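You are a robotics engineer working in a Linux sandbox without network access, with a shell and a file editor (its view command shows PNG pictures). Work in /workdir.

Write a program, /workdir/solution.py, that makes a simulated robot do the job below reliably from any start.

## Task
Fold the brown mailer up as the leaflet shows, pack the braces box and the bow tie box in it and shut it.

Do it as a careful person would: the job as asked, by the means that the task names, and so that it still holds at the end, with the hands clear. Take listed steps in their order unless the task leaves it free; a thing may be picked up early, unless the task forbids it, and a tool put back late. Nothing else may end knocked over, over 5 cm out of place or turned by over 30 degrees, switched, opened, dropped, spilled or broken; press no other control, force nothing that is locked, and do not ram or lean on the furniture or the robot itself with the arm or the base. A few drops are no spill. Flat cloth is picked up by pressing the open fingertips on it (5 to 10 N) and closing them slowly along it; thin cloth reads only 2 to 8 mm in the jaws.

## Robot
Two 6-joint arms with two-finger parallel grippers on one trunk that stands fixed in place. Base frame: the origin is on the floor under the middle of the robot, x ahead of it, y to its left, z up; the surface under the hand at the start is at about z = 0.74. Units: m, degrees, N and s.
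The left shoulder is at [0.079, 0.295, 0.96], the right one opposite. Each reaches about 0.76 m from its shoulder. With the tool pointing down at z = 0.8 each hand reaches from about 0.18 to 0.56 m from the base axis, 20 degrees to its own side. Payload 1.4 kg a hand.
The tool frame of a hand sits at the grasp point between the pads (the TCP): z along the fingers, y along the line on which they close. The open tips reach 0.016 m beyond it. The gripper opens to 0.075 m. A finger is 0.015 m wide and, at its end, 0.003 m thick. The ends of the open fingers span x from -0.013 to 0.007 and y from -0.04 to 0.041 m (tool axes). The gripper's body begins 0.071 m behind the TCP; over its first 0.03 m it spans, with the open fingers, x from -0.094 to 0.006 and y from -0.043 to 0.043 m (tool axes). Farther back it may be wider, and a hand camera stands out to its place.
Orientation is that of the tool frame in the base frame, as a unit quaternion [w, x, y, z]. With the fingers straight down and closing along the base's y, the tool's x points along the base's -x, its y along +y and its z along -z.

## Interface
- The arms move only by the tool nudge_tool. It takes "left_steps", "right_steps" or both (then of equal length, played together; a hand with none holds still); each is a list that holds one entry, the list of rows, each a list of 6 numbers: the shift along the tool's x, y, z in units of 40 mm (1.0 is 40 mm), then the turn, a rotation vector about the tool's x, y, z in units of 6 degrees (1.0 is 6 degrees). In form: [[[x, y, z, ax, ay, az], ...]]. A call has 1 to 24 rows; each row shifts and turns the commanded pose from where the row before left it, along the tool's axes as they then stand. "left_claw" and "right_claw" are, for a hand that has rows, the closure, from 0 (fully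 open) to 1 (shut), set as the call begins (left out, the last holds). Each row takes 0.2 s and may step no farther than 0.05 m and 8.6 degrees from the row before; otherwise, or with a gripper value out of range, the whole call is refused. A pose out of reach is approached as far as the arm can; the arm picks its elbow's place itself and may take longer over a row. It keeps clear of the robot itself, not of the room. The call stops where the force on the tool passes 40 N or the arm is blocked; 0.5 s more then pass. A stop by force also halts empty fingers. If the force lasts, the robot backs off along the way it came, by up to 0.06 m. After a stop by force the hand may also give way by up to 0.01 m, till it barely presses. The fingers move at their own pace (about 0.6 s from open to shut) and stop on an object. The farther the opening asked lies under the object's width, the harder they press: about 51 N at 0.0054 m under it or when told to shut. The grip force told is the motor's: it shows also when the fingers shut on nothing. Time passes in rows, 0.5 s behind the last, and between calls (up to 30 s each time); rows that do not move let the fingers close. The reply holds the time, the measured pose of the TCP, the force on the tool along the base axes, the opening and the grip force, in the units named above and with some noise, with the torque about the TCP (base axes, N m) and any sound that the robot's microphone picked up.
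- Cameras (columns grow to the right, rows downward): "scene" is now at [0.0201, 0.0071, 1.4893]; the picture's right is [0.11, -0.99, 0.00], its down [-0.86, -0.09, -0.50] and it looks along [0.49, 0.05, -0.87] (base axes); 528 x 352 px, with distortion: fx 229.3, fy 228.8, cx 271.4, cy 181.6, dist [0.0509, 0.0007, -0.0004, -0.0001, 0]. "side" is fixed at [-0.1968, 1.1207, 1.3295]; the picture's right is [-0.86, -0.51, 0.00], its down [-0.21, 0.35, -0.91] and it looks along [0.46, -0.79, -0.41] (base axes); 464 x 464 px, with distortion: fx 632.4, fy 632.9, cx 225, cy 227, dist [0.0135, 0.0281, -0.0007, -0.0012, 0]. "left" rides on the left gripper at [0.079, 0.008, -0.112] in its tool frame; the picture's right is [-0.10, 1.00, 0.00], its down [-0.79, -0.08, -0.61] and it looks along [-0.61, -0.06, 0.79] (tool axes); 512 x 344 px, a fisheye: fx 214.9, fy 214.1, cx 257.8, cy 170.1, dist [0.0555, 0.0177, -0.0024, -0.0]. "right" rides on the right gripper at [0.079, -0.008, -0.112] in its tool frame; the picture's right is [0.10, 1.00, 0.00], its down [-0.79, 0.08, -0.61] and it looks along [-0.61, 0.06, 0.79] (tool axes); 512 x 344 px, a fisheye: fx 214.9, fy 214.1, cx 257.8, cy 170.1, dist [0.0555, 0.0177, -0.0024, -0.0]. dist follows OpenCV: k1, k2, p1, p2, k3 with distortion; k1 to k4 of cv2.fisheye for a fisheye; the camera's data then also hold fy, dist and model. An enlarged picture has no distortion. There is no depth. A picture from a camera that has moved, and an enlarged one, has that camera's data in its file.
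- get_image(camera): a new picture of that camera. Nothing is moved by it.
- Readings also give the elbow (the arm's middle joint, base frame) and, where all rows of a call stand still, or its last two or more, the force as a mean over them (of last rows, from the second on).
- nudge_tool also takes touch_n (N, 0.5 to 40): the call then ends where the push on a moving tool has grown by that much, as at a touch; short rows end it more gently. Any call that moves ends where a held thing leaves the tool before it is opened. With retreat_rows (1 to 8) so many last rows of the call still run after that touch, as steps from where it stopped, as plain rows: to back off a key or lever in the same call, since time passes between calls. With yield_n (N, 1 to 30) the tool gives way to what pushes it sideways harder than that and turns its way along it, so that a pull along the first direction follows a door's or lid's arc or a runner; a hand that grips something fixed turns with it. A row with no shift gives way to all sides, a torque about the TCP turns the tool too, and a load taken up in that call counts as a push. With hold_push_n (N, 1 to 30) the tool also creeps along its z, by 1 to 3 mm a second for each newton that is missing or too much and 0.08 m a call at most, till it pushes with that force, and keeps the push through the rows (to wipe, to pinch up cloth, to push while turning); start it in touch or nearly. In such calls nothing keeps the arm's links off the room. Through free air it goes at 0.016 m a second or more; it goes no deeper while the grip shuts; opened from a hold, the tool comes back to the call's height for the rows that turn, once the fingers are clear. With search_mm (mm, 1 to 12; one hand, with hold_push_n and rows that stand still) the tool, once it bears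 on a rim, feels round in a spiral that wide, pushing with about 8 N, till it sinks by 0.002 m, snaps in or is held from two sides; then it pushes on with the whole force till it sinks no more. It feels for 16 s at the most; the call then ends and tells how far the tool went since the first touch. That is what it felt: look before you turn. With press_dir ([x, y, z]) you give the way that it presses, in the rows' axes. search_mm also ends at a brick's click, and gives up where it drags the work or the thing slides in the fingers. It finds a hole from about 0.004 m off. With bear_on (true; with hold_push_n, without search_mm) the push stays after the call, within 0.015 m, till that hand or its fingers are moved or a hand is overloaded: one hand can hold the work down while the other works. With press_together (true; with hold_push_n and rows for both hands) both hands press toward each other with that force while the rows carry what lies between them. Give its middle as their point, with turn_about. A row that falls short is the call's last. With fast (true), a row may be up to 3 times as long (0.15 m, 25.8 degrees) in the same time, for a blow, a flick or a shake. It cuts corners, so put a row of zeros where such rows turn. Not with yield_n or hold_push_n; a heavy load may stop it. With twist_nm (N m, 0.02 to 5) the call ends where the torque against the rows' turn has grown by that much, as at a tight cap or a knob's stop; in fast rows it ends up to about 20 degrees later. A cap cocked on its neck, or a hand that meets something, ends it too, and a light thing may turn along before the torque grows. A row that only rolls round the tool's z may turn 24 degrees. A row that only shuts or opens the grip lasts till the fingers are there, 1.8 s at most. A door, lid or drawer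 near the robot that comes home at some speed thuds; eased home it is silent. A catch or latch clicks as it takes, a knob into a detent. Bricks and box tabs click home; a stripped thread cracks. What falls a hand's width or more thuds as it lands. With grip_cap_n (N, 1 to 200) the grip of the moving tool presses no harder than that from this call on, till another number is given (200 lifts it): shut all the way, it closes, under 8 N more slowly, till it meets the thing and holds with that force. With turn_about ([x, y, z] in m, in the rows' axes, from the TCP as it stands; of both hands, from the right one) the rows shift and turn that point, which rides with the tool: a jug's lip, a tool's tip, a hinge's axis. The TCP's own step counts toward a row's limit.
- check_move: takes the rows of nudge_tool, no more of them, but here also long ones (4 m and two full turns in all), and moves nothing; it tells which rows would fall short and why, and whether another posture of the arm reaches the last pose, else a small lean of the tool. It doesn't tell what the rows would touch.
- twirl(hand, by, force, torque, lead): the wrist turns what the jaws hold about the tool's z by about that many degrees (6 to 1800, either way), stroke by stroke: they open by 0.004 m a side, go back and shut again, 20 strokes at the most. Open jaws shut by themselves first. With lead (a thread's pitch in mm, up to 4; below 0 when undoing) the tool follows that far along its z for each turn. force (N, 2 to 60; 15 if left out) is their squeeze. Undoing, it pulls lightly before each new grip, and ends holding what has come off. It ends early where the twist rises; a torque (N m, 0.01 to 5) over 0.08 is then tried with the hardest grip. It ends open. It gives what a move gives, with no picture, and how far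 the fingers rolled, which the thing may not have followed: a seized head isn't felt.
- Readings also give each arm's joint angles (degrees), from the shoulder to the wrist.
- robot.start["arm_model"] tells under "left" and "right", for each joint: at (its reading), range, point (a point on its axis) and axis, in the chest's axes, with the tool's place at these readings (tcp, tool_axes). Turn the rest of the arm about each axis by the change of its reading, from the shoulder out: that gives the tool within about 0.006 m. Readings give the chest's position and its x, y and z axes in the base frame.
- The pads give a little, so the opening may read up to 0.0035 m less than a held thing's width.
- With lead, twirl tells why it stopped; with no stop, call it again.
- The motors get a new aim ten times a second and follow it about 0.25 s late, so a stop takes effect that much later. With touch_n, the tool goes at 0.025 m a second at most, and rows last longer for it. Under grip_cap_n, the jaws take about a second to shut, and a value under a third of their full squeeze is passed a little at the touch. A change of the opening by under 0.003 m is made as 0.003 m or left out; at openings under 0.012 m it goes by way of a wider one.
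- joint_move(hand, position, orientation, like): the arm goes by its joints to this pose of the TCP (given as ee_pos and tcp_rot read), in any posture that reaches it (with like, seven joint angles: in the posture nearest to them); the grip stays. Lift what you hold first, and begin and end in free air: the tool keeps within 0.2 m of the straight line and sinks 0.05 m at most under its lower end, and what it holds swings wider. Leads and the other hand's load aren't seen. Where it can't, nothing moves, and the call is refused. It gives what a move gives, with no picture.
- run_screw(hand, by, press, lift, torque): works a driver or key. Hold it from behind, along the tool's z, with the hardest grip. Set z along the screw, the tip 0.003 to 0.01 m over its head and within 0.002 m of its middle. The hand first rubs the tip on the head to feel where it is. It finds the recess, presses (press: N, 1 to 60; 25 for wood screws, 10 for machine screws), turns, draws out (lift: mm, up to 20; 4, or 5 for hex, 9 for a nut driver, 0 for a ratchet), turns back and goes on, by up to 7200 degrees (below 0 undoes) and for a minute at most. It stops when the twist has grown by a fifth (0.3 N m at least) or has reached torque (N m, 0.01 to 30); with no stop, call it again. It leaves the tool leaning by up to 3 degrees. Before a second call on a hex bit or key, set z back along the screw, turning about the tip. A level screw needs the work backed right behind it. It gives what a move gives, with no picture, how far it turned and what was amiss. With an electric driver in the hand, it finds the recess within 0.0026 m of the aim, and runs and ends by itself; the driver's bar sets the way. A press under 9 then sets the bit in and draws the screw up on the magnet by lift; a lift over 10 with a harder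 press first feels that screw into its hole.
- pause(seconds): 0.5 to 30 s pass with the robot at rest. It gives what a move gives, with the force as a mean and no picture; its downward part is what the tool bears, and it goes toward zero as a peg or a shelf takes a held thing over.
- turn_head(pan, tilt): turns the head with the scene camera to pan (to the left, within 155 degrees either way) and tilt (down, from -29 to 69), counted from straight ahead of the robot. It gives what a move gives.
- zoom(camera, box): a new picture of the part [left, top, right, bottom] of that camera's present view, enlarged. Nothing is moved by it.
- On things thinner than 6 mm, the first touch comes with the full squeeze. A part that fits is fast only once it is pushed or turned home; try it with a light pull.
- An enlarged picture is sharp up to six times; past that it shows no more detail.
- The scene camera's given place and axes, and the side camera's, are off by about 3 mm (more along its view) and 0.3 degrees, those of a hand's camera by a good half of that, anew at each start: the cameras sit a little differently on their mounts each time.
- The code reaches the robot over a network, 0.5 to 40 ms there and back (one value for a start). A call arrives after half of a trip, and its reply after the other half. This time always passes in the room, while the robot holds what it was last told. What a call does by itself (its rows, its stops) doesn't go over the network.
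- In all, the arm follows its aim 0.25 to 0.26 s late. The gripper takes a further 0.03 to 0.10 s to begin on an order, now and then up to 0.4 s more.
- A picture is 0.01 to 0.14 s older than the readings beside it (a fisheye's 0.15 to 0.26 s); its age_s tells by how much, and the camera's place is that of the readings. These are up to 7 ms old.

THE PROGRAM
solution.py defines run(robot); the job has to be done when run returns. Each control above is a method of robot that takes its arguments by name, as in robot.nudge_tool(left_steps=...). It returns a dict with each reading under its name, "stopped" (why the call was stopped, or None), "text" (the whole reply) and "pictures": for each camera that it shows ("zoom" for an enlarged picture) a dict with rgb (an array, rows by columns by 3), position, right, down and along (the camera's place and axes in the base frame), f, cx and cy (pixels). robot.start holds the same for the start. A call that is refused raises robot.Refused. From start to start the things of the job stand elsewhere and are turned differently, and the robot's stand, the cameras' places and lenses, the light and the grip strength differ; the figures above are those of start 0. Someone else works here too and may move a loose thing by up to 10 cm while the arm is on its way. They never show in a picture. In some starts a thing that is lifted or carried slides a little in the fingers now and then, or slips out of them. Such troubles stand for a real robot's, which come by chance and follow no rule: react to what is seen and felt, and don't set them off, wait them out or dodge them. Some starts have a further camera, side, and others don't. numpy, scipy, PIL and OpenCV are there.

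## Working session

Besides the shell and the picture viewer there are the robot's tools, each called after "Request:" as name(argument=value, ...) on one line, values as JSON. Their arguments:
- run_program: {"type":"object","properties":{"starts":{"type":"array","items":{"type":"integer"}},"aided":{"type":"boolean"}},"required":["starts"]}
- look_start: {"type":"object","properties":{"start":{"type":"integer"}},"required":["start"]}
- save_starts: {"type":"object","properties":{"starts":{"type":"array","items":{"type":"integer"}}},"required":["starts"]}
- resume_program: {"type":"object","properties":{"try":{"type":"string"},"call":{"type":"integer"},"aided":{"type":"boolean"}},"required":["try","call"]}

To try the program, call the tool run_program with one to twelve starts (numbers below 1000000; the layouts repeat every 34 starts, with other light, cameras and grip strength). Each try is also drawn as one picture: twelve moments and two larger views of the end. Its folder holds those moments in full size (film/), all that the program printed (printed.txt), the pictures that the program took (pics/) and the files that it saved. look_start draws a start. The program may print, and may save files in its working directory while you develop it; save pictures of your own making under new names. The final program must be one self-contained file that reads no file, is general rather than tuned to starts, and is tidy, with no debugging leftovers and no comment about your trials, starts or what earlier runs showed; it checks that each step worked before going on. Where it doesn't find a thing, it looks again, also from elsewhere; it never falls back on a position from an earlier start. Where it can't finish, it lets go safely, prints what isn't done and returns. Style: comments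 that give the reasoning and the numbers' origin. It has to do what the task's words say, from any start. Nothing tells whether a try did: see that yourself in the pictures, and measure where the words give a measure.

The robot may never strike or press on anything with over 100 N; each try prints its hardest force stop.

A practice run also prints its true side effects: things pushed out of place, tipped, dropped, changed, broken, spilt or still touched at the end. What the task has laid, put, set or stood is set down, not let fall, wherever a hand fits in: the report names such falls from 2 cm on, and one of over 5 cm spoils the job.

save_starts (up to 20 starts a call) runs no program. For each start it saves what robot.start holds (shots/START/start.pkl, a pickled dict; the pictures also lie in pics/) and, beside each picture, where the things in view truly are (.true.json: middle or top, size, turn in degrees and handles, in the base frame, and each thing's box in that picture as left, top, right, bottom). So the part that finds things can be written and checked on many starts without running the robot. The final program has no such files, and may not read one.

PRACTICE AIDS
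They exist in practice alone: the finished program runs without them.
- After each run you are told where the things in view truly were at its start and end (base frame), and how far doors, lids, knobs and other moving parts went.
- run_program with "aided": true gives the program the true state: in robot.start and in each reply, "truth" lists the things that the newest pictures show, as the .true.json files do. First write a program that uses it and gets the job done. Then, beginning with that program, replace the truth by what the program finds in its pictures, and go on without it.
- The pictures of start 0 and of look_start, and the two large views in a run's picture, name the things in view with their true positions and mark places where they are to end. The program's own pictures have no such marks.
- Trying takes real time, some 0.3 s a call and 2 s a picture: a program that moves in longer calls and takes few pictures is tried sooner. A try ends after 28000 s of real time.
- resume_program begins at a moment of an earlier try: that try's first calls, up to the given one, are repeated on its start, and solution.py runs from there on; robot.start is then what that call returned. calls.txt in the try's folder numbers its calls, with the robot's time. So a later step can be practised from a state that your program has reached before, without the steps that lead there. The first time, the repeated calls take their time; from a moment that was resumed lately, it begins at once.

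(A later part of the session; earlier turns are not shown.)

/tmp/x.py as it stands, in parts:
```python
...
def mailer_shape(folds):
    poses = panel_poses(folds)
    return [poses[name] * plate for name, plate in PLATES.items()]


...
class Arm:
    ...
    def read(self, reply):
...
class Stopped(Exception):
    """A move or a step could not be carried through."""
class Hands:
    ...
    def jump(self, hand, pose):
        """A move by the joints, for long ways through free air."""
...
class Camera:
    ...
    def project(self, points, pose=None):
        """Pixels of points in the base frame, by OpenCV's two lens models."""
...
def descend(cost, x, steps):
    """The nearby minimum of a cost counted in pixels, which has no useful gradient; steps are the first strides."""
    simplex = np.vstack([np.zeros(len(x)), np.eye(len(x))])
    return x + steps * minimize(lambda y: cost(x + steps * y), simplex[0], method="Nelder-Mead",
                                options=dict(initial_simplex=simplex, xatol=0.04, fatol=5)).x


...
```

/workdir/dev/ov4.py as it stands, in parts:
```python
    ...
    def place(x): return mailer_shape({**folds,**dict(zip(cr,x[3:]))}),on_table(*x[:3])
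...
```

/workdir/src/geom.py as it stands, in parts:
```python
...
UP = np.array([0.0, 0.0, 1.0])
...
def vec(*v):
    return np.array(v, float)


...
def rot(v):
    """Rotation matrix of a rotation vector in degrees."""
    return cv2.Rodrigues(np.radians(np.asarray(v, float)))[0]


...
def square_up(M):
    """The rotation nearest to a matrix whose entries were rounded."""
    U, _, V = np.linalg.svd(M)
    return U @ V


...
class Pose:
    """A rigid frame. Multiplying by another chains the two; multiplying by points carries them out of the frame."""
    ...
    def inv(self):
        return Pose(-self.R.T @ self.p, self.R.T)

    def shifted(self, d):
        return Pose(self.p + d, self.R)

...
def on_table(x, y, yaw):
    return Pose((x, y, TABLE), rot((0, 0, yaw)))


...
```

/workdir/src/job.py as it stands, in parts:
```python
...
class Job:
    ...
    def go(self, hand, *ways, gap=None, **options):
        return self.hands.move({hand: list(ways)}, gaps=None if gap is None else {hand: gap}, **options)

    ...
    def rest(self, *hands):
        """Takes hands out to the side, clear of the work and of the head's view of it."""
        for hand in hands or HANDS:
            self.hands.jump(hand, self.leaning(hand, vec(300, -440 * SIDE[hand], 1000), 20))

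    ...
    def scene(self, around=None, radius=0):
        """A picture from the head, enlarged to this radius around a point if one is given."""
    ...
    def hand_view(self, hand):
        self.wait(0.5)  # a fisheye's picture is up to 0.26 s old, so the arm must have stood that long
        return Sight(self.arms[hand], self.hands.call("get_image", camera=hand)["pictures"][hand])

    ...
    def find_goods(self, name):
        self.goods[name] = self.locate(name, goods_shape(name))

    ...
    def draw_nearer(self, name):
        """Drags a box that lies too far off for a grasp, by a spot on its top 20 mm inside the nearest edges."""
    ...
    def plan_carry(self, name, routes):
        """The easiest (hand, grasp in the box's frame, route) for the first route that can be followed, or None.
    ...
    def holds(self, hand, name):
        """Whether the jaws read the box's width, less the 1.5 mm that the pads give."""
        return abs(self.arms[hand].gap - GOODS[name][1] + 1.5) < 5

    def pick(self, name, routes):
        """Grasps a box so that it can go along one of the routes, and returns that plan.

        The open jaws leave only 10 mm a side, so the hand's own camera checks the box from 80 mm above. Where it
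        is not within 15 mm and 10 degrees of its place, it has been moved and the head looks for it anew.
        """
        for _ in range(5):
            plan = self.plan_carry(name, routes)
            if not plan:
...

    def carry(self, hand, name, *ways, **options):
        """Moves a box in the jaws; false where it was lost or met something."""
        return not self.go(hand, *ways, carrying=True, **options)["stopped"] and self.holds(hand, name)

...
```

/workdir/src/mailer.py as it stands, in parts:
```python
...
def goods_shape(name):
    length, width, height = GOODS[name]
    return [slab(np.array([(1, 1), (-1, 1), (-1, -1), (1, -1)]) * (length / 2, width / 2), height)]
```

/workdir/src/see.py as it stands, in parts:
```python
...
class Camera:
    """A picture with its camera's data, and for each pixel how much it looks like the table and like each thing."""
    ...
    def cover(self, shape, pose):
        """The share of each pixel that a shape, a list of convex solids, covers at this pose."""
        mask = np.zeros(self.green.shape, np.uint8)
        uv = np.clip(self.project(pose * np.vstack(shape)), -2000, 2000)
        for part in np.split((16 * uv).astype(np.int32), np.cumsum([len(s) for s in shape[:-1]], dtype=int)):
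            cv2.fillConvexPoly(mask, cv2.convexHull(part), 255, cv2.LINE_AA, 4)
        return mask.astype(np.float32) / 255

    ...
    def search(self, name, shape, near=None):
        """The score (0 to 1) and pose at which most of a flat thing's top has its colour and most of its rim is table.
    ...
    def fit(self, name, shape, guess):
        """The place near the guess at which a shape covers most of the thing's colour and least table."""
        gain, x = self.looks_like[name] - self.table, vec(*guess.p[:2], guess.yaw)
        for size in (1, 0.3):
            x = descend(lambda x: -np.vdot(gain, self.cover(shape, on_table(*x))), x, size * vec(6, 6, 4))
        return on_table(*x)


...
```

```bash
cd /workdir; ls runs/109_start54/pics | sed -n 40,110p | tr '\n' ' '; sed -n 60,95p runs/109_start54/calls.txt | cut -c1-150; cat src/see.py | sed -n 1,175p
```

```text
047_right.png 050_right.json 050_right.png 053_right.json 053_right.png 057_right.json 057_right.png 060_right.json 060_right.png 064_right.json 064_right.png 066_scene.json 066_scene.png 067_zoom.json 067_zoom.png 070_scene.json 070_scene.png 074_right.json 074_right.png 076_scene.json 076_scene.png 080_right.json 080_right.png 082_scene.json 082_scene.png 086_right.json 086_right.png 088_scene.json 088_scene.png 092_right.json 092_right.png 103_scene.json 103_scene.png 104_scene.json 104_scene.png 108_left.json 108_left.png 119_scene.json 119_scene.png 129_scene.json 129_scene.png 130_zoom.json 130_zoom.png 139_scene.json 139_scene.png 140_zoom.json 140_zoom.png 143_left.json 143_left.png 146_left.json 146_left.png 150_left.json 150_left.png 153_left.json 153_left.png 156_left.json 156_left.png 160_left.json 160_left.png 163_left.json 163_left.png 166_left.json 166_left.png 171_right.json 171_right.png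 174_right.json 174_right.png 178_right.json 178_right.png 181_right.json 181_right.png 60 45.9 s zoom
61 47.8 s joint_move
62 48.5 s joint_move
63 48.5 s get_image
64 50.2 s joint_move
65 50.9 s nudge_tool
66 51.9 s pause
67 51.9 s get_image
68 53.1 s joint_move
69 53.1 s get_image
70 54.8 s joint_move
71 55.5 s nudge_tool
72 56.5 s pause
73 56.5 s get_image
74 57.8 s joint_move
75 57.8 s get_image
76 59.4 s joint_move
77 60.1 s nudge_tool
78 61.1 s pause
79 61.1 s get_image
80 62.4 s joint_move
81 62.4 s get_image
82 64.0 s joint_move
83 64.7 s nudge_tool
84 65.7 s pause
85 65.7 s get_image
86 66.9 s nudge_tool
87 68.5 s nudge_tool
88 70.8 s nudge_tool
89 73.7 s nudge_tool
90 74.8 s nudge_tool
91 76.0 s nudge_tool
92 77.3 s nudge_tool
93 78.4 s joint_move
94 78.4 s get_image
95 78.5 s get_image
from arm import *
from mailer import *
# ---
# ---------------------------------------------------------------- Seeing

# The plan view of the table in which things are sought: cells of 4 mm, about a pixel of the head's camera.
GRID = 4
PLAN = np.stack(np.meshgrid(np.arange(100., 900, GRID), np.arange(-800., 800, GRID), indexing="ij"), -1)


def blur(image, width):
    return cv2.GaussianBlur(image, (0, 0), width)


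class Camera:
    """A picture with its camera's data, and for each pixel how much it looks like the table and like each thing."""

    def __init__(self, picture):
        self.rgb, self.model, self.dist = picture["rgb"], picture.get("model"), picture.get("dist")
        self.f = vec(picture["f"], picture.get("fy", picture["f"]))
        self.centre = vec(picture["cx"], picture["cy"])
        self.pose = Pose(1000 * np.asarray(picture["position"]),
                         square_up(np.c_[picture["right"], picture["down"], picture["along"]]))
        smooth = blur(self.rgb.astype(np.float32), 0.7) + 2
        red, self.green, blue = smooth.transpose(2, 0, 1)
        self.green_red, self.blue_red, blue_green = self.green / red, blue / red, blue / self.green
        # Ratios of channels do not change with the light. Green to red is about 0.5 on the table, 0.8 on the
        # card and 1.0 on white; blue to green is 0.7 on the card, 0.9 on white and 1.4 on the blue box.
        reddish = ramp(self.green_red, 0.68, 0.58)
        # Upright card is tinged red by the table, but stays yellower than it: by 0.3 in this measure.
        yellow = np.log(self.green_red) / 4 - np.log(blue_green)
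        card = ramp(yellow - np.average(yellow, weights=reddish + 1e-6), 0.11, 0.21)
        self.table = reddish * (1 - card)
        bright = ramp(self.green / np.average(self.green, weights=self.table + 1e-6), 1.1, 1.5)
        self.looks_like = {"mailer": card,
                           "braces box": (1 - reddish) * (1 - card) * ramp(blue_green, 0.78, 0.85) * bright,
                           "bow tie box": (1 - reddish) * ramp(blue_green, 1.02, 1.15)}

    def project(self, points, pose=None):
        """Pixels of points in the base frame, by OpenCV's two lens models."""
        x, y, z = ((pose or self.pose).inv() * np.atleast_2d(points)).T
        d = self.dist
        if self.model == "fisheye":
            r = np.hypot(x, y) + 1e-9
            t = np.arctan2(r, z)
            k = t * np.polyval([d[3], d[2], d[1], d[0], 1], t * t) / r
            u, v = x * k, y * k
        else:
            u, v = x / np.maximum(z, 1), y / np.maximum(z, 1)
            if d is not None:
                r2 = u * u + v * v
                k = np.polyval([d[4], d[1], d[0], 1], r2)
                u, v = (u * k + 2 * d[2] * u * v + d[3] * (r2 + 2 * u * u),
                        v * k + d[2] * (r2 + 2 * v * v) + 2 * d[3] * u * v)
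        return self.centre + self.f * np.c_[u, v]

    def inside(self, uv, border=4):
        return (uv > border).all(-1) & (uv < vec(*self.rgb.shape[1::-1]) - 1 - border).all(-1)

    def sample(self, image, uv):
        return map_coordinates(image, [uv[..., 1], uv[..., 0]], order=1, mode="nearest")

    def cover(self, shape, pose):
        """The share of each pixel that a shape, a list of convex solids, covers at this pose."""
        mask = np.zeros(self.green.shape, np.uint8)
        uv = np.clip(self.project(pose * np.vstack(shape)), -2000, 2000)
        for part in np.split((16 * uv).astype(np.int32), np.cumsum([len(s) for s in shape[:-1]], dtype=int)):
            cv2.fillConvexPoly(mask, cv2.convexHull(part), 255, cv2.LINE_AA, 4)
        return mask.astype(np.float32) / 255

    def plan(self, image, height):
        """The picture laid out on a level plane, on the grid of PLAN."""
        uv = self.project(np.c_[PLAN.reshape(-1, 2), np.full(PLAN[..., 0].size, height)]).reshape(PLAN.shape)
        return self.sample(image, uv) * self.inside(uv, 1)

    def search(self, name, shape, near=None):
        """The score (0 to 1) and pose at which most of a flat thing's top has its colour and most of its rim is table.

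        The rim is a band from 4 to 20 mm round it, which rules out patches of the leaflet. With near, only places
        within 40 mm of that point count.
        """
        allowed = near is None or np.linalg.norm(PLAN - near[:2], axis=-1) < 40
        height, best = TABLE + shape[0][:, 2].max(), (0, None)
        own, table = self.plan(self.looks_like[name], height), self.plan(self.table, height)
        half = int(max(np.hypot(*s[:, :2].T).max() for s in shape) / GRID) + 7
        own, table = (np.pad(layer, half).astype(np.float32) for layer in (own, table))
        for yaw in range(0, 360 if len(shape) > 1 else 180, 6):
            top = np.zeros((2 * half + 1, 2 * half + 1), np.float32)
            for part in shape:
                cells = np.round((part @ rot(yaw * UP).T)[:, 1::-1] / GRID + half).astype(np.int32)
                cv2.fillConvexPoly(top, cv2.convexHull(cells), 1)
            rim = cv2.dilate(top, np.ones((11, 11))) - cv2.dilate(top, np.ones((3, 3)))
            score = (cv2.matchTemplate(own - table / 4, top / top.sum(), cv2.TM_CCORR).clip(0)
                     * cv2.matchTemplate(table, rim / rim.sum(), cv2.TM_CCORR) * allowed)
            if score.max() > best[0]:
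                best = score.max(), on_table(*PLAN[np.unravel_index(score.argmax(), score.shape)], yaw)
        return best

    def fit(self, name, shape, guess):
        """The place near the guess at which a shape covers most of the thing's colour and least table."""
        gain, x = self.looks_like[name] - self.table, vec(*guess.p[:2], guess.yaw)
        for size in (1, 0.3):
            x = descend(lambda x: -np.vdot(gain, self.cover(shape, on_table(*x))), x, size * vec(6, 6, 4))
        return on_table(*x)


def descend(cost, x, steps):
    """The nearby minimum of a cost counted in pixels, which has no useful gradient; steps are the first strides."""
    simplex = np.vstack([np.zeros(len(x)), np.eye(len(x))])
    return x + steps * minimize(lambda y: cost(x + steps * y), simplex[0], method="Nelder-Mead",
                                options=dict(initial_simplex=simplex, xatol=0.04, fatol=5)).x


class MailerFit:
    """Rates how well a folded mailer explains an enlarged, and so undistorted, picture from the head.

    The outline should enclose the card's colour, each panel should be evenly lit, and the cut edges, which show
    the dashes of the corrugation, should be busy.
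    """

    def __init__(self, cam, near, far):
        rows, columns = cam.green.shape
        self.cam = cam
        self.u = np.float32((np.arange(columns) - cam.centre[0]) / cam.f[0])
        self.v = np.float32((np.arange(rows) - cam.centre[1]) / cam.f[1])[:, None]
        ray = cam.pose.R @ np.stack(np.broadcast_arrays(self.u, self.v, 1), 1)
        x = cam.pose.p[0] + ray[:, 0] * (TABLE - cam.pose.p[2]) / ray[:, 2]
        clear = (x > near) & (x < far)
        # Paper and the room's floor are bluer than card by 0.2 or more in this measure. What else is brown beyond
        # the table's edge or on the leaflet counts half.
        card, blue = cam.looks_like["mailer"], np.log(cam.blue_red / cam.green_red)
        own = np.percentile(blue[card * (1 + clear) >= np.percentile(card * (1 + clear), 95)], 30)
        self.gain = card * ramp(blue - own, 0.2, 0.12) * (1 + clear) - 1.5
        light = np.log(cam.rgb.astype(np.float32).sum(2) + 24)
        self.shade = blur(light, 0.6)
        # Grain changes the light by under 3 percent from pixel to pixel, the corrugation by 10 or more.
        self.busy = ramp(blur(abs(self.shade - blur(light, 2)), 1), 0.03, 0.1)

    def faces(self, folds, pose):
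        """What each pixel shows: 0 for no card, 1 for a cut edge, and from 2 on the panels."""
        cam, poses = self.cam, panel_poses(folds)
        nearness, faces = np.zeros(cam.green.shape, np.float32), np.zeros(cam.green.shape, np.uint8)
        for number, (name, corners) in enumerate(CORNERS.items(), 2):
            frame = cam.pose.inv() * pose * poses[name]
            points, normal = frame * corners, frame.R[:, 2]
            uv = cam.centre + cam.f * points[:, :2] / points[:, 2:]
            (left, top), (right, bottom) = np.clip([uv.min(0), uv.max(0) + 2], 0, faces.shape[::-1]).astype(int)
            if left == right or top == bottom:
                continue
            window, uv = np.s_[top:bottom, left:right], np.int32(16 * (uv - (left, top)))
            face = np.s_[len(uv) // 2:] if normal @ points[0] < 0 else np.s_[:len(uv) // 2]
            mask = np.zeros_like(faces[window])
            cv2.fillConvexPoly(mask, cv2.convexHull(uv), 1, shift=4)
            cv2.fillConvexPoly(mask, uv[face], number, shift=4)
            # Over a plane, the inverse of the depth is linear in the picture's coordinates.
            a, b, c = np.float32(normal / (normal @ points[face][0]))
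            w = np.clip(a * self.u[left:right] + (b * self.v[top:bottom] + c), *np.float32(np.sort(1 / points[:, 2])[[0, -1]]))
            nearest = (w > nearness[window]) & (mask > 0)
            np.copyto(nearness[window], w, where=nearest)
            np.copyto(faces[window], mask, where=nearest)
        return faces

    def cost(self, folds, pose):
        """Sums over the pixels covered; one that is 20 percent off its panel's mean light counts half."""
        faces = self.faces(folds, pose).ravel()
        seen = np.flatnonzero(faces)
        face, shade = faces[seen].astype(int), self.shade.ravel()[seen]
        off = (shade - (np.bincount(face, shade) / np.bincount(face).clip(1))[face]) / 0.2
        return -np.sum(self.gain.ravel()[seen] + np.where(face == 1, self.busy.ravel()[seen], 1 / (1 + off * off)))

    def shifted(self, folds, pose):
        """The pose slid to where its outline fits best, up to 100 px (over 10 cm) away, in case it has been moved."""
        cover = np.float32(self.faces(folds, pose) > 0)
        score = cv2.matchTemplate(np.pad(np.float32(self.gain + 0.5), 100), cover, cv2.TM_CCORR)
        row, column = np.unravel_index(score.argmax(), score.shape)
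```

```bash
cd /workdir/runs/109_start54; python3 - <<'E'
import cv2,numpy as np
a=[cv2.imread(f'pics/{n}.png') for n in ('074_right','086_right','092_right','070_scene')]
a=[cv2.resize(i,(768,516)) for i in a]
cv2.imwrite('/workdir/v/m.png',np.vstack([np.hstack(a[:2]),np.hstack(a[2:])]))
E
cat pics/074_right.json; echo; cat pics/092_right.json; sed -n 175,351p /workdir/src/see.py
```

```text
{"position": [0.3333, -0.2471, 0.9316], "right": [-0.2303, 0.973, -0.0153], "down": [0.5872, 0.1515, 0.7951], "along": [0.776, 0.1742, -0.6063], "f": 214.9, "cx": 257.8, "cy": 170.1, "fy": 214.1, "dist": [0.0555, 0.0177, -0.0024, -0.0], "model": "fisheye", "age_s": 0.222}
{"position": [0.3331, -0.2462, 0.9314], "right": [-0.2171, 0.9761, -0.0138], "down": [0.5911, 0.1428, 0.7939], "along": [0.7769, 0.1641, -0.6079], "f": 214.9, "cx": 257.8, "cy": 170.1, "fy": 214.1, "dist": [0.0555, 0.0177, -0.0024, -0.0], "model": "fisheye", "age_s": 0.232}        row, column = np.unravel_index(score.argmax(), score.shape)
        per_mm = self.cam.project(pose.p + np.eye(3)[:2]) - self.cam.project(pose.p)
        return pose.shifted((*np.linalg.solve(per_mm.T, (column - 100, row - 100)), 0))

    def measure(self, folds, pose, ranges):
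        """The mailer's pose and crease angles; those in ranges are sought between the two angles given there."""
        creases = list(ranges)
        start = vec(*pose.p[:2], pose.yaw, *[folds.get(c, 0) for c in creases])

        def angles(x):
            return {crease: np.clip(a, *ranges[crease]) for crease, a in zip(creases, x[3:])}

        def cost(x):
            # A slight pull toward what is expected settles whatever the picture leaves open.
            return self.cost({**folds, **angles(x)}, on_table(*x[:3])) + 2 * abs(x - start).sum()

        poses = [pose] + [self.shifted(folds, pose * Pose(R=rot(turn * UP))) for turn in (0, -12, 12, -24, 24)]
        x = min((np.r_[p.p[:2], p.yaw, start[3:]] for p in poses), key=cost)
        x[:3] = descend(lambda place: cost(np.r_[place, x[3:]]), x[:3], vec(6, 6, 2))
        # A flap can look alike at two angles, so each crease is scanned over its range before all are refined together.
        for size in (1, 0.5):
            for i, crease in enumerate(creases, 3):
                x = min([x] + [np.r_[x[:i], a, x[i + 1:]] for a in range(*ranges[crease], 5)], key=cost)
            x = descend(cost, x, size * vec(3, 3, 1, *[5] * len(creases)))
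        return on_table(*x[:3]), angles(x)


# ---------------------------------------------------------------- Calibration on the flat blank

# The straight cuts of the blank's right half, front to back, and its floor slots.
CUTS = [[(11, -116.8), (89.8, -116.8)], [(89.8, -114.8), (116, -113), (141, -98.5), (141, -62.5)],
        [(141, -57.7), (154.3, -57.7)], [(154.3, -54), (218, -50.5), (218, -42)], [(218, -16), (218, 16)],
        [(218, 42), (218, 50.5), (154.3, 54)], [(154.3, 57.7), (141, 57.7)],
        [(141, 62.5), (141, 98.5), (116, 113), (91, 114.8)],
        [(95, 122), (110, 132), (122, 146), (133, 165), (133, 201), (82, 219), (82, 227)],
        [(77, 228), (77, 258)], [(55, 280), (0, 280)],
        [(84, 17.7), (84, 41.2)], [(88, 41.2), (88, 17.7)], [(84, -41.2), (84, -17.7)], [(88, -17.7), (88, -41.2)]]


def outline_samples(spacing=4):
    """Points on the flat blank's upper rim and the rim's direction there (card on the left)."""
    points, directions = [], []
    for cut in CUTS:
        for a, b in zip(np.array(cut[:-1], float), np.array(cut[1:], float)):
            length, d = np.linalg.norm(b - a), unit(b - a)
            for t in np.linspace(2, length - 2, max(2, int(length / spacing))):
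                x, y = a + t * d
                points += [(x, y, CARD), (-x, y, CARD)]
                directions += [(d[0], d[1], 0), (d[0], -d[1], 0)]
    return np.array(points), np.array(directions)


def find_rim(cam, uv, normal, reach):
    """Along each normal, the step from brown card to red table: its offset in px, and whether there is one.

    The line is sampled every half pixel. A step counts where the light drops by a tenth, with the card's colour 2 and
    3 px before it and the table's, or deep shadow, as far behind. Its place is the middle of the steepest fall.
    """
    t = np.arange(-reach - 3, reach + 3.01, 0.5)
    line = uv[:, None] + normal[:, None] * t[:, None]
    g, gr, br = (cam.sample(image, line) for image in (cam.green, cam.green_red, cam.blue_red))
    card = (gr > 0.68) & (gr < 0.97) & (br > 0.35) & (br < 0.8)
    card_before = card[:, :-12] & card[:, 2:-10]
    table_behind = (gr[:, 12:] < 0.66) | (gr[:, 10:-2] < 0.66) | (g[:, 10:-2] < 0.55 * g[:, 2:-10])
    drop = np.zeros_like(g)
    drop[:, 6:-6] = (g[:, 4:-8] - g[:, 8:-4]) / (g[:, 4:-8] + 10) * (card_before & table_behind)
    red_beyond = np.cumsum((gr < 0.62)[:, ::-1], 1)[:, ::-1] > 0
    score = drop * red_beyond * np.exp(-0.25 * (t / reach) ** 2)
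    i, k = np.arange(len(uv)), np.clip(score.argmax(1), 3, len(t) - 4)
    near = np.arange(-2, 3)
    w = np.maximum([g[i, k + j - 1] - g[i, k + j + 1] for j in near], 0) ** 2
    return t[k] + 0.5 * near @ w / (w.sum(0) + 1e-9), (score.max(1) > 0.1) & cam.inside(uv)


RIM_SAMPLES = outline_samples()


def nudged(pose, x):
    """The pose shifted by x[:3] and turned in its place by x[3:]."""
    return Pose(pose.p + x[:3], rot(x[3:]) @ pose.R)


def locate_camera(cam, guess):
    """The camera's pose in the flat blank's frame, its information matrix and the counts of fitting and found rim points.

    The guess is good to some 10 mm and 3.5 degrees. The search begins 24 px wide, which covers 6 degrees at this
    focal length, and narrows as the fit settles.
    """
    points, directions = RIM_SAMPLES
    x, prior = np.zeros(6), np.diag(1 / vec(10, 10, 10, 3.5, 3.5, 3.5) ** 2)
    for reach in (24, 16, 10, 6, 4, 3, 3):
        pose = nudged(guess, x)
        uv = cam.project(points, pose)
        along = cam.project(points + directions, pose) - uv
        normal = np.c_[-along[:, 1], along[:, 0]] / np.linalg.norm(along, axis=1)[:, None]
        offset, found = find_rim(cam, uv, normal, reach)
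        found &= (pose.inv() * points)[:, 2] > 20
        if found.sum() < 20:
            return guess, np.eye(6), 0, 0
        seen = (uv + normal * offset[:, None])[found]

        def misfit(x):
            return ((cam.project(points[found], nudged(guess, x)) - seen) * normal[found]).sum(1)

        for scale in (0.3, 0.3, 0.15, 0.15):  # Gauss-Newton steps that weigh outliers down more and more
            r = misfit(x)
            J = np.array([(misfit(x + 0.01 * e) - r) / 0.01 for e in np.eye(6)]).T
            w = 1 / (1 + (r / (scale * reach)) ** 2)
            information = J.T @ (J * w[:, None])
            x = x - np.linalg.solve(information + 0.15 * reach * prior, J.T @ (w * r) + 0.15 * reach * prior @ x)
    return nudged(guess, x), information, int((np.abs(misfit(x)) < 1).sum()), int(found.sum())


class Sight:
    """A hand camera's picture with the posture it was taken in."""

    def __init__(self, arm, picture):
        self.arm, self.cam, self.q, self.torque = arm, Camera(picture), arm.q, arm.weight_torque(arm.q)
        self.on_tool = arm.chain(arm.q)[0].inv() * self.cam.pose
        self.cam.pose = self.camera_pose(arm.error)

    def camera_pose(self, error):
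        mount = Pose(self.on_tool.p + error[6:9], rot(error[9:12]) @ self.on_tool.R)
        return self.arm.true_pose(self.q, error, self.torque) * mount

    def match(self, blank):
        """Fits the flat blank's outline, starting over from turned guesses where the first does not hold.

        A true fit brings nearly all rim points within a pixel. They are good to half a pixel each, and the arm's
        play adds 0.4 mm and 0.08 degrees to the noise of the whole.
        """
        guess, best = blank.inv() * self.camera_pose(self.arm.error), (None, None, 0, 0)
        for x in np.vstack([np.zeros(3), 3 * np.eye(3), -3 * np.eye(3)]):
            best = max(best, locate_camera(self.cam, nudged(guess, np.r_[0, 0, 0, x])), key=lambda fit: fit[2])
            if best[2] > max(100, 0.85 * best[3]):
                self.on_blank = best[0]
                noise = 0.25 * np.linalg.inv(best[1]) + np.diag(vec(.4, .4, .4, .08, .08, .08) ** 2)
                self.weight = np.linalg.cholesky(np.linalg.inv(noise)).T
                return True
        return False

    def misfit(self, error, blank):
        expected = blank.inv() * self.camera_pose(error)
        return self.weight @ np.r_[self.on_blank.p - expected.p, rotvec(self.on_blank.R @ expected.R.T)]


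def calibrate(arms, series):
    """Fits both arms' errors to series of pictures, each given as (sights, the blank's rough place then).

    The two arms share each place of the blank, which makes them agree with each other. Returns the last place.
    """
    n, start = len(ERROR_MEAN), np.array([(*blank.p[:2], blank.yaw) for _, blank in series])

    def unpack(x):
        return ({h: ERROR_MEAN + ERROR_SPREAD * x[i * n:i * n + n] for i, h in enumerate(HANDS)},
                [on_table(*place) for place in start + 10 * x[2 * n:].reshape(-1, 3)])

    def misfit(x):
        errors, places = unpack(x)
        seen = [s.misfit(errors[s.arm.name], place) for (sights, _), place in zip(series, places) for s in sights]
        return np.concatenate(seen + [x])  # x is scaled by the spreads, so it serves as its own prior

    x = np.concatenate([(arms[h].error - ERROR_MEAN) / ERROR_SPREAD for h in HANDS] + [np.zeros(start.size)])
    for _ in range(6):
        fit = least_squares(misfit, x, method="lm", xtol=1e-3, ftol=1e-3)
        errors, places = unpack(fit.x)
        # Six numbers of unit spread hardly ever add up to more than 7: such a picture was misread and is left out.
        rated = [(np.linalg.norm(s.misfit(errors[s.arm.name], place)), s, sights)
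                 for (sights, _), place in zip(series, places) for s in sights]
        worst, sight, sights = max(rated, key=lambda r: r[0])
        if worst < 7:
            break
        sights.remove(sight)
    for h in HANDS:
        arms[h].error = errors[h]
    log('  misfit', np.mean(fit.fun ** 2).round(2))  # DEV
    return places[-1]
```

View /workdir/v/m.png

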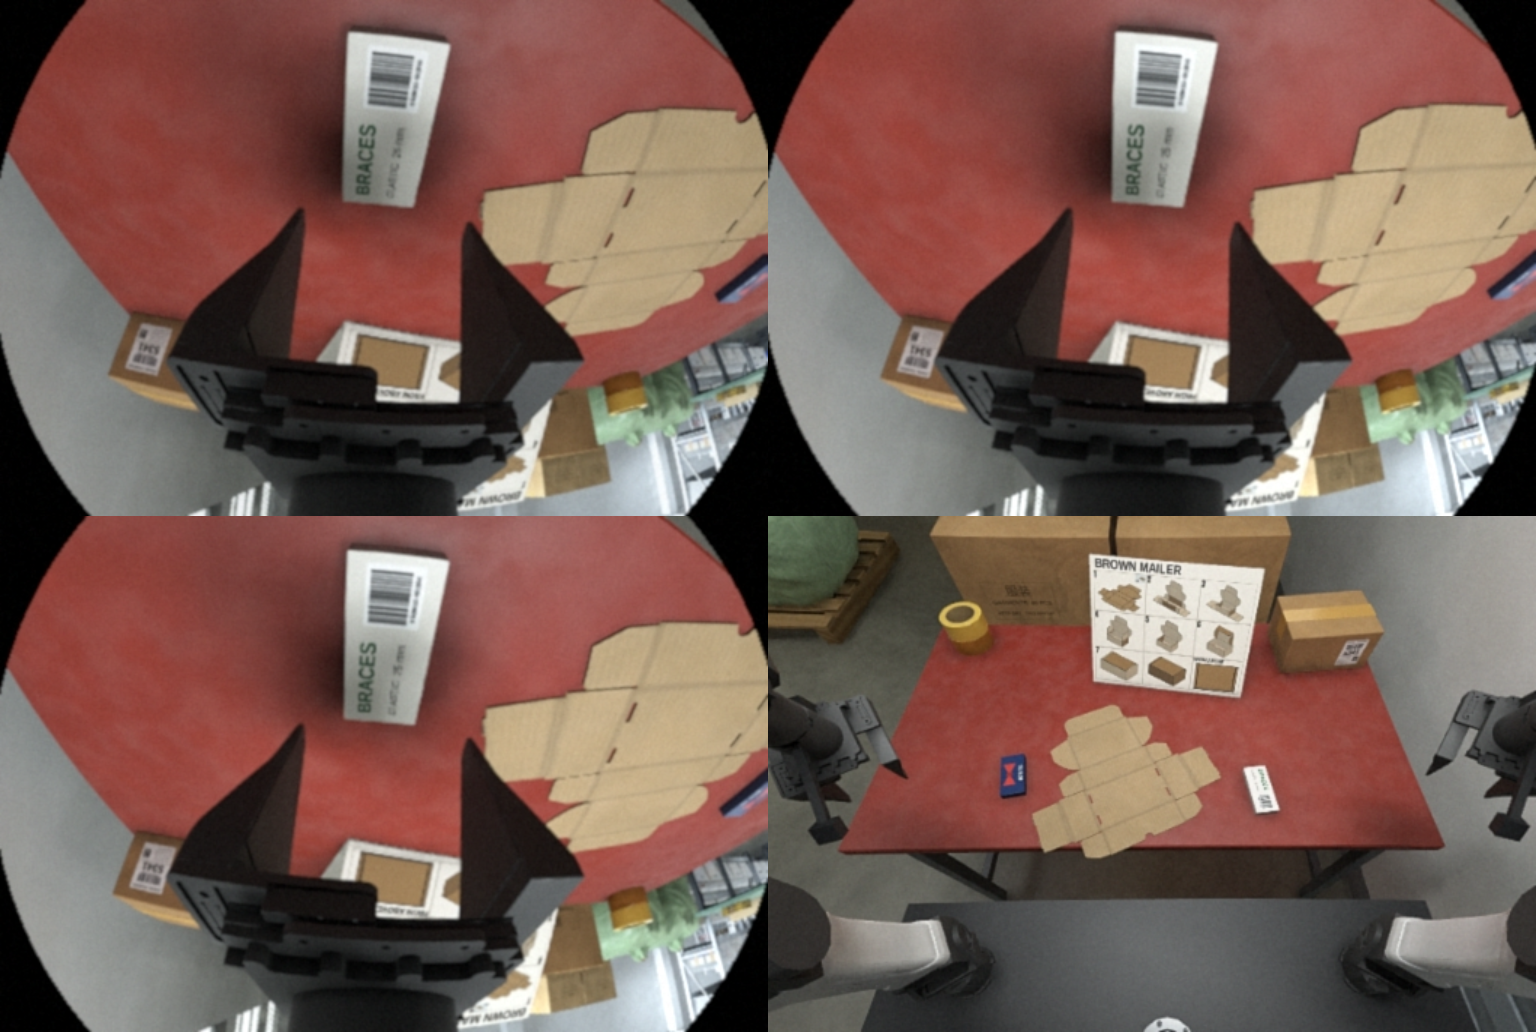

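```bash
cd /workdir; cat > /tmp/nb.py <<'E'
import sys,json; sys.path.insert(0,'/workdir/src')
from see import *
def load(p):
    d=json.load(open(p+'.json')); d['rgb']=cv2.imread(p+'.png')[:,:,::-1].copy(); return Camera(d)
if __name__=='__main__':
    c=load('/workdir/runs/109_start54/pics/074_right')
    g=lambda a:cv2.cvtColor(np.uint8(255*np.clip(a,0,1)),cv2.COLOR_GRAY2BGR)
    s,p=c.search('braces box',goods_shape('braces box'),vec(432,-220,740)); f=c.fit('braces box',goods_shape('braces box'),p); print(s,p.p,p.yaw,f.p,f.yaw)
    ims=[g(c.table),g(c.looks_like['braces box']),g(c.looks_like['mailer']),np.uint8(c.rgb[:,:,::-1]*(1-0.4*c.cover(goods_shape('braces box'),f)[...,None]))]
    cv2.imwrite('/workdir/v/m.png',np.vstack([np.hstack(ims[:2]),np.hstack(ims[2:])]))
    print(c.rgb[10,265],c.rgb[15,265],c.rgb[28,265],c.rgb[100,265],c.rgb[150,265])
E
python3 /tmp/nb.py; cat src/mailer.py | sed -n 55,84p
```

```text
0.59895664 [ 436. -224.  740.] 6.000000000000001 [ 435.77672702 -225.44587259  740.        ] 7.194366774155893
[129  88  86] [112  77  75] [218 222 217] [109 112 107] [122  63  56]
def on_panel(panel, point, folds):
    """Where a point of the flat blank lies at these crease angles."""
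    return panel_poses(folds)[panel] * point


def slab(outline, thickness):
    """Points round the lower and upper rim of a convex plate, close enough to follow a fisheye's bending."""
    outline = np.asarray(outline, float)
    rim = np.vstack([np.linspace(a, b, int(np.linalg.norm(b - a) / 40) + 1, endpoint=False)
                     for a, b in zip(outline, np.roll(outline, -1, 0))])
    return np.vstack([np.c_[rim, np.full(len(rim), z)] for z in (0, thickness)])


PLATES = {name: slab(panel[3], CARD) for name, panel in PANELS.items()}
CORNERS = {name: np.array([(x, y, z) for z in (0, CARD) for x, y in panel[3]]) for name, panel in PANELS.items()}


def mailer_shape(folds):
    poses = panel_poses(folds)
    return [poses[name] * plate for name, plate in PLATES.items()]


# The two things to pack, with length, width and height as measured in pictures. Side by side they would leave the
# fingers no room, but stacked they are only 36 mm high. The longer one goes in first.
GOODS = {"braces box": (120, 52, 18), "bow tie box": (110, 55, 18)}


def goods_shape(name):
    length, width, height = GOODS[name]
    return [slab(np.array([(1, 1), (-1, 1), (-1, -1), (1, -1)]) * (length / 2, width / 2), height)]
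```

View /workdir/v/m.png

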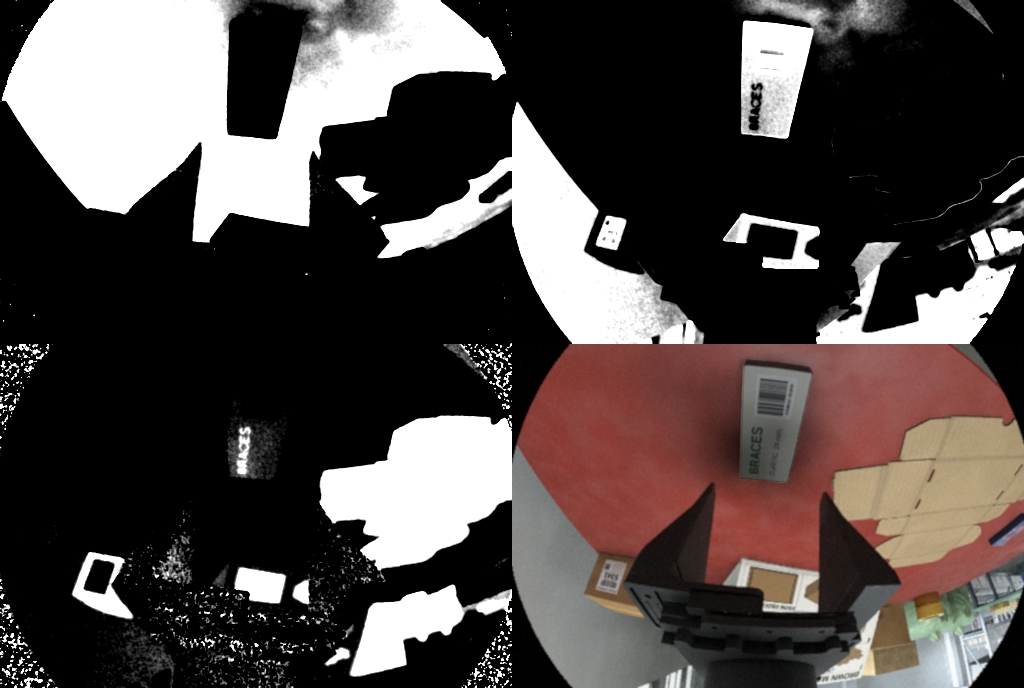

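```bash
cd /workdir; cat > /tmp/nb2.py <<'E'
import sys,json,glob,re,pickle; sys.path[:0]=['/workdir/src','/tmp']
from nb import *
out=[]
for d in sorted(glob.glob('/workdir/runs/10[189]_start*')):
    P=sorted(glob.glob(d+'/pics/*.png')); 
    for i,p in enumerate(P):
        m=re.search(r'(\d+)_(left|right).png',p)
        if not m or int(m[1])<10: continue
        # a lone hand picture: neighbours are not hand pictures
        if any(re.search('_(left|right)',P[j]) for j in (i-1,i+1) if j<len(P)): continue
        out.append(p[:-4])
print(len(out)); pickle.dump(out,open('/tmp/nb.pkl','wb'))
def fit(c,name,guess,k):
    shape=goods_shape(name); gain,x=c.looks_like[name]-c.table-k,vec(*guess.p[:2],guess.yaw)
    for size in (1,0.3): x=descend(lambda x:-np.vdot(gain,c.cover(shape,on_table(*x))),x,size*vec(6,6,4))
    return on_table(*x)
res=[]
for p in out:
    c=load(p); s=1 if 'left' in p else -1
    M=square_up(np.c_[(-0.1*s,1,0),(-0.79,-0.08*s,-0.61),(-0.61,-0.06*s,0.79)]); R=c.pose.R@M.T; tcp=c.pose.p-R@vec(79,8*s,-112)
    sc,pose,name=max(((*c.search(n,goods_shape(n),tcp),n) for n in GOODS),key=lambda r:r[0])
    F=[fit(c,name,pose,k) for k in (0,0.3,0.5)]
    D=[F[1].inv()*f for f in (F[0],F[2])]
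    res.append((p,name,sc,F))
    if max(np.linalg.norm(d.p) for d in D)>1.2: print(p[14:],name,round(sc,2),[(d.p[:2].round(1),round(d.yaw,1)) for d in D],flush=True)
pickle.dump(res,open('/tmp/nbres.pkl','wb'))
E
python3 /tmp/nb2.py
```

```text
100
101_start39/pics/090_left bow tie box 0.58 [(array([-4. , -0.1]), np.float64(-0.2)), (array([ 0.1, -0. ]), np.float64(-0.1))]
101_start40/pics/075_left bow tie box 0.67 [(array([1.4, 0. ]), np.float64(-0.1)), (array([-0.4,  0.1]), np.float64(0.0))]
108_start42/pics/586_right braces box 0.6 [(array([-1.4,  0. ]), np.float64(-0.0)), (array([ 1.5, -0. ]), np.float64(-0.0))]
108_start42/pics/613_left bow tie box 0.59 [(array([-4. , -0.3]), np.float64(-0.5)), (array([1.3, 0. ]), np.float64(-0.1))]
108_start46/pics/578_right braces box 0.6 [(array([ 1.5, -0. ]), np.float64(-0.1)), (array([-0.8,  0.1]), np.float64(-0.1))]
109_start49/pics/624_right braces box 0.62 [(array([0.2, 0. ]), np.float64(-0.0)), (array([ 7.5, -0.1]), np.float64(-0.3))]
109_start51/pics/623_left bow tie box 0.6 [(array([-1.3,  0. ]), np.float64(-0.1)), (array([0.8, 0.1]), np.float64(-0.1))]
109_start52/pics/628_left bow tie box 0.57 [(array([-2.6, -0.1]), np.float64(-0.3)), (array([2.2, 0.2]), np.float64(0.3))]
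109_start55/pics/633_right braces box 0.65 [(array([1.5, 0. ]), np.float64(-0.0)), (array([-1.,  0.]), np.float64(-0.1))]
109_start55/pics/649_left bow tie box 0.61 [(array([1.4, 0.1]), np.float64(-0.0)), (array([-0.8, -0. ]), np.float64(0.1))]
109_start59/pics/075_left bow tie box 0.55 [(array([ 5.5, -0. ]), np.float64(0.0)), (array([-0.5,  0.2]), np.float64(-0.2))]
109_start59/pics/600_left bow tie box 0.57 [(array([3.7, 0.4]), np.float64(-0.5)), (array([-0.,  0.]), np.float64(0.0))]
```

```bash
cd /workdir; cat > /tmp/nb3.py <<'E'
import sys,pickle; sys.path[:0]=['/workdir/src','/tmp']
from nb import *
res=pickle.load(open('/tmp/nbres.pkl','rb')); ims=[]
for p,name,sc,F in res:
    D=[F[1].inv()*f for f in (F[0],F[2])]
    if max(np.linalg.norm(d.p) for d in D)<2: continue
    c=load(p); uv=c.project(F[1]*vec(0,0,9))[0].astype(int); im=cv2.resize(c.rgb[:,:,::-1],None,fx=2,fy=2,interpolation=cv2.INTER_CUBIC)
    for f,col in zip(F,((0,255,255),(0,255,0),(255,255,0))):
        m=cv2.resize(c.cover(goods_shape(name),f),None,fx=2,fy=2)>0.5; cs,_=cv2.findContours(m.astype(np.uint8),0,1); cv2.drawContours(im,cs,-1,col,1)
    im=np.pad(im,((200,200),(200,200),(0,0))); g=np.pad(cv2.resize(np.uint8(127+127*(c.looks_like[name]-c.table)),None,fx=2,fy=2),200)
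    s=np.s_[2*uv[1]+20:2*uv[1]+380,2*uv[0]+80:2*uv[0]+320]
    ims.append(np.vstack([im[s],cv2.cvtColor(g[s],cv2.COLOR_GRAY2BGR)]))
cv2.imwrite('/workdir/v/m.png',np.hstack(ims))
E
python3 /tmp/nb3.py
```

```text
(no output)
```

View /workdir/v/m.png

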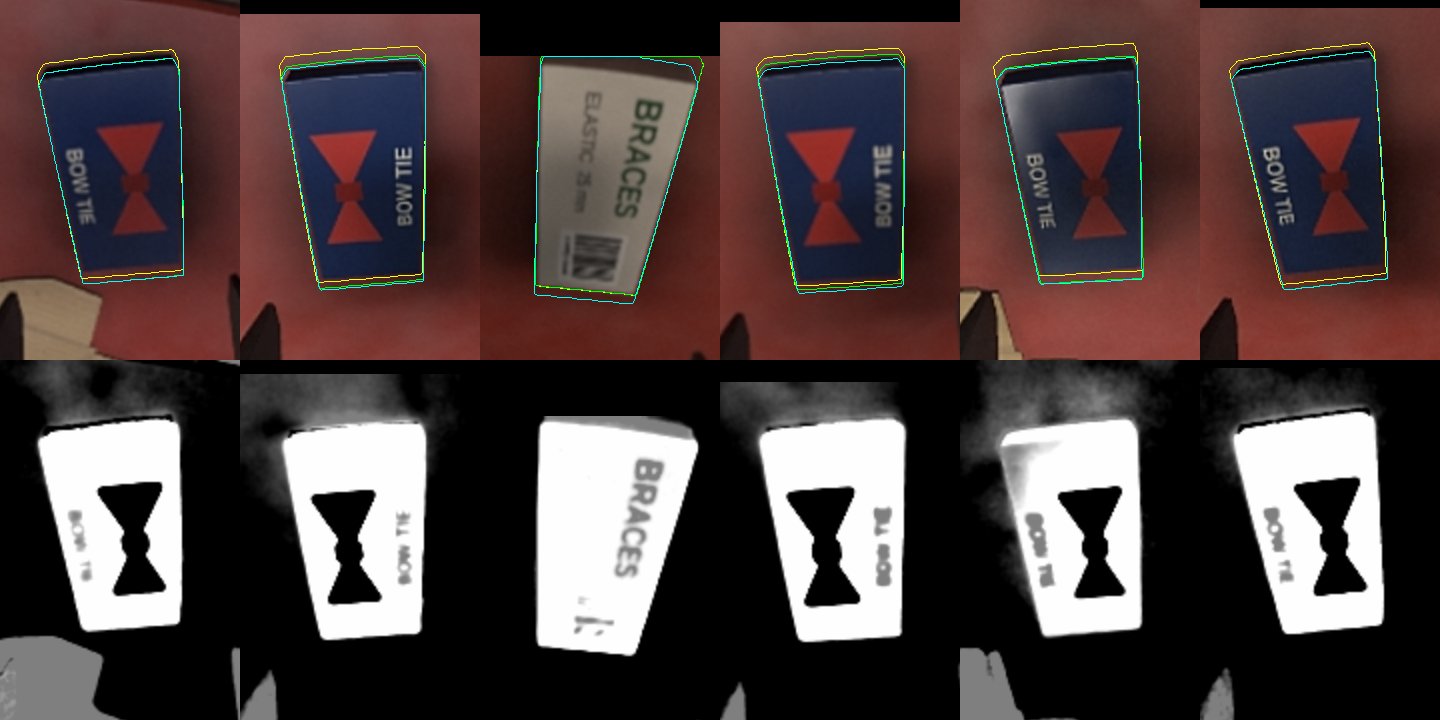

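```bash
cd /workdir; cat > /tmp/nb4.py <<'E'
import sys,json,glob,re,pickle; sys.path[:0]=['/workdir/src','/tmp']
from nb import *
def fit(c,name,shape,guess,k):
    gain,x=c.looks_like[name]-c.table-k,vec(*guess.p[:2],guess.yaw)
    for size in (1,0.3): x=descend(lambda x:-np.vdot(gain,c.cover(shape,on_table(*x))),x,size*vec(6,6,4))
    return on_table(*x)
R={}
for d in sorted(glob.glob('/workdir/runs/10[189]_start*')):
    n=int(d.split('start')[1])%34; T={t['name']:t for t in json.load(open(f'/workdir/shots/{n}/pics/000_scene.true.json'))['things']}
    p=sorted(glob.glob(d+'/pics/*scene.png')); p=[q for q in p if '000_' not in q][1][:-4]; c=load(p)
    for name,tn,shape in (('mailer','brown mailer',mailer_shape({})),)+tuple((g,g,goods_shape(g)) for g in GOODS):
        if tn not in T: continue
        s,g=c.search(name,shape); t=T[tn]
        if s<0.45: continue
        R.setdefault(name,[]).append([np.r_[(f:=fit(c,name,shape,g,k)).p[:2]-1000*vec(*t['centre'][:2]),(f.yaw-t['yaw']+90)%180-90] for k in (0,0.3)])
for n,v in R.items():
    v=np.array(v); print(n,len(v),'mean',v.mean(0).round(1).tolist(),'sd',v.std(0).round(1).tolist(),'max',abs(v).max(0).round(1).tolist(),'diff',abs(v[:,0]-v[:,1]).max(0).round(1))
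E
python3 /tmp/nb4.py
```

```text
mailer 28 mean [[2.0, 1.0, 0.1], [2.3, 1.0, 0.1]] sd [[4.4, 2.8, 0.4], [4.4, 2.8, 0.4]] max [[9.6, 7.0, 0.9], [9.6, 7.4, 0.9]] diff [1.  0.7 0.2]
braces box 28 mean [[4.8, -0.8, 0.1], [5.0, -0.7, 0.1]] sd [[4.1, 3.3, 0.5], [4.0, 3.3, 0.5]] max [[13.4, 9.4, 1.0], [13.2, 9.3, 1.1]] diff [1.1 0.6 0.9]
bow tie box 28 mean [[5.3, 3.0, -1.1], [5.8, 3.3, -1.4]] sd [[4.3, 3.1, 2.9], [4.2, 3.2, 3.1]] max [[13.1, 10.5, 9.0], [14.4, 11.1, 9.5]] diff [5.4 2.6 5.7]
```

```bash
cd /workdir; python3 - <<'E'
s=open('src/job.py').read()
a=s.index('    def pick(self'); b=s.index('    def carry(self')
new='''    def sighted_below(self, hand, name):
        """How the box under a hand lies off the place where it was thought to be, or None if it is not there."""
        cam, before = self.hand_view(hand).cam, self.goods[name]
        score, pose = cam.search(name, goods_shape(name), before.p)
        if score < 0.25:
            log('  near by', name, round(score, 2), 'not there')  # DEV
            return None
        off = before.inv() * cam.fit(name, goods_shape(name), pose)
        log('  near by', name, round(score, 2), off.p, round(off.yaw))  # DEV
        return off * Pose(R=rot(180 * UP)) if abs(off.yaw) > 90 else off

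    def pick(self, name, routes):
        """Grasps a box so that it can go along one of the routes, and returns that plan.

        The open jaws leave only 10 mm a side, so the hand's own camera checks the box from 80 mm above. Beyond 15 mm
        or 10 degrees from its place the grasp is planned anew, and where it has been taken away the head looks for it.
        """
        for _ in range(6):
            plan = self.plan_carry(name, routes)
            if not plan:
                self.draw_nearer(name)
                continue
            hand, grasp, _ = plan
            self.hands.jump(hand, (self.goods[name] * grasp).shifted(80 * UP))
            self.go(hand, self.arms[hand].aim, gap=75)
            off = self.sighted_below(hand, name)
            if off:
                self.goods[name] *= off
                if np.linalg.norm(off.p) > 15 or abs(off.yaw) > 10:
                    self.rest(hand)
                    continue
                pose = self.goods[name] * grasp
                self.go(hand, pose.shifted(25 * UP))
                self.go(hand, pose, step=6, touch_n=10)
                self.go(hand, self.arms[hand].aim, gap=0, grip_cap_n=20)  # ample for a small carton, and does not dent it
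                log('  gap', self.arms[hand].gap)  # DEV
                if self.holds(hand, name):
                    return plan
                self.go(hand, self.arms[hand].aim, gap=75)
                self.go(hand, pose.shifted(80 * UP))
            self.rest(hand)
            self.find_goods(name)
        raise Stopped(f"the {name} could not be picked up")

'''
s=s[:a]+new+s[b:]
open('src/job.py','w').write(s)
s=open('src/see.py').read()
old=s[s.index('        """The place near the guess at which a shape covers most'):s.index('        for size in (1, 0.3):')]
s=s.replace(old,'''        """The place near the guess at which a shape covers most of the thing's colour and least table.

        The lamps' sheen on the table gains up to 0.3 as well, so only what is beyond that counts for a place.
        """
        gain, x = self.looks_like[name] - self.table - 0.3, vec(*guess.p[:2], guess.yaw)
''')
open('src/see.py','w').write(s)
E
sed -n 50,113p src/geom.py
```

```text
def ramp(value, zero, one):
    """A soft threshold: runs from 0 to 1 between the two values."""
    return np.clip((value - zero) / (one - zero), 0, 1)


def rot(v):
    """Rotation matrix of a rotation vector in degrees."""
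    return cv2.Rodrigues(np.radians(np.asarray(v, float)))[0]


def rotvec(R):
    return np.degrees(cv2.Rodrigues(np.ascontiguousarray(R))[0].ravel())


def square_up(M):
    """The rotation nearest to a matrix whose entries were rounded."""
    U, _, V = np.linalg.svd(M)
    return U @ V


def axes(z, x):
    """The frame with this z whose x is nearest to the x given."""
    z = unit(z)
    x = unit(np.asarray(x, float) - z * np.dot(x, z))
    return np.c_[x, np.cross(z, x), z]


def wrap(a):
    return (a + 180) % 360 - 180


class Pose:
    """A rigid frame. Multiplying by another chains the two; multiplying by points carries them out of the frame."""

    def __init__(self, p=(0, 0, 0), R=np.eye(3)):
        self.p, self.R = np.array(p, float), np.array(R, float)

    def __mul__(self, other):
        if isinstance(other, Pose):
            return Pose(self.p + self.R @ other.p, self.R @ other.R)
        return self.p + np.asarray(other, float) @ self.R.T

    def inv(self):
        return Pose(-self.R.T @ self.p, self.R.T)

    def shifted(self, d):
        return Pose(self.p + d, self.R)

    def towards(self, other, t):
        return Pose(self.p + t * (other.p - self.p), self.R @ rot(t * rotvec(self.R.T @ other.R)))

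    @property
    def yaw(self):
        return np.degrees(np.arctan2(self.R[1, 0], self.R[0, 0]))


def on_table(x, y, yaw):
    return Pose((x, y, TABLE), rot((0, 0, yaw)))


def turn_about(point, v):
    """The displacement that turns things about this point by the rotation vector v."""
    R = rot(v)
    return Pose(point - R @ np.asarray(point, float), R)
```

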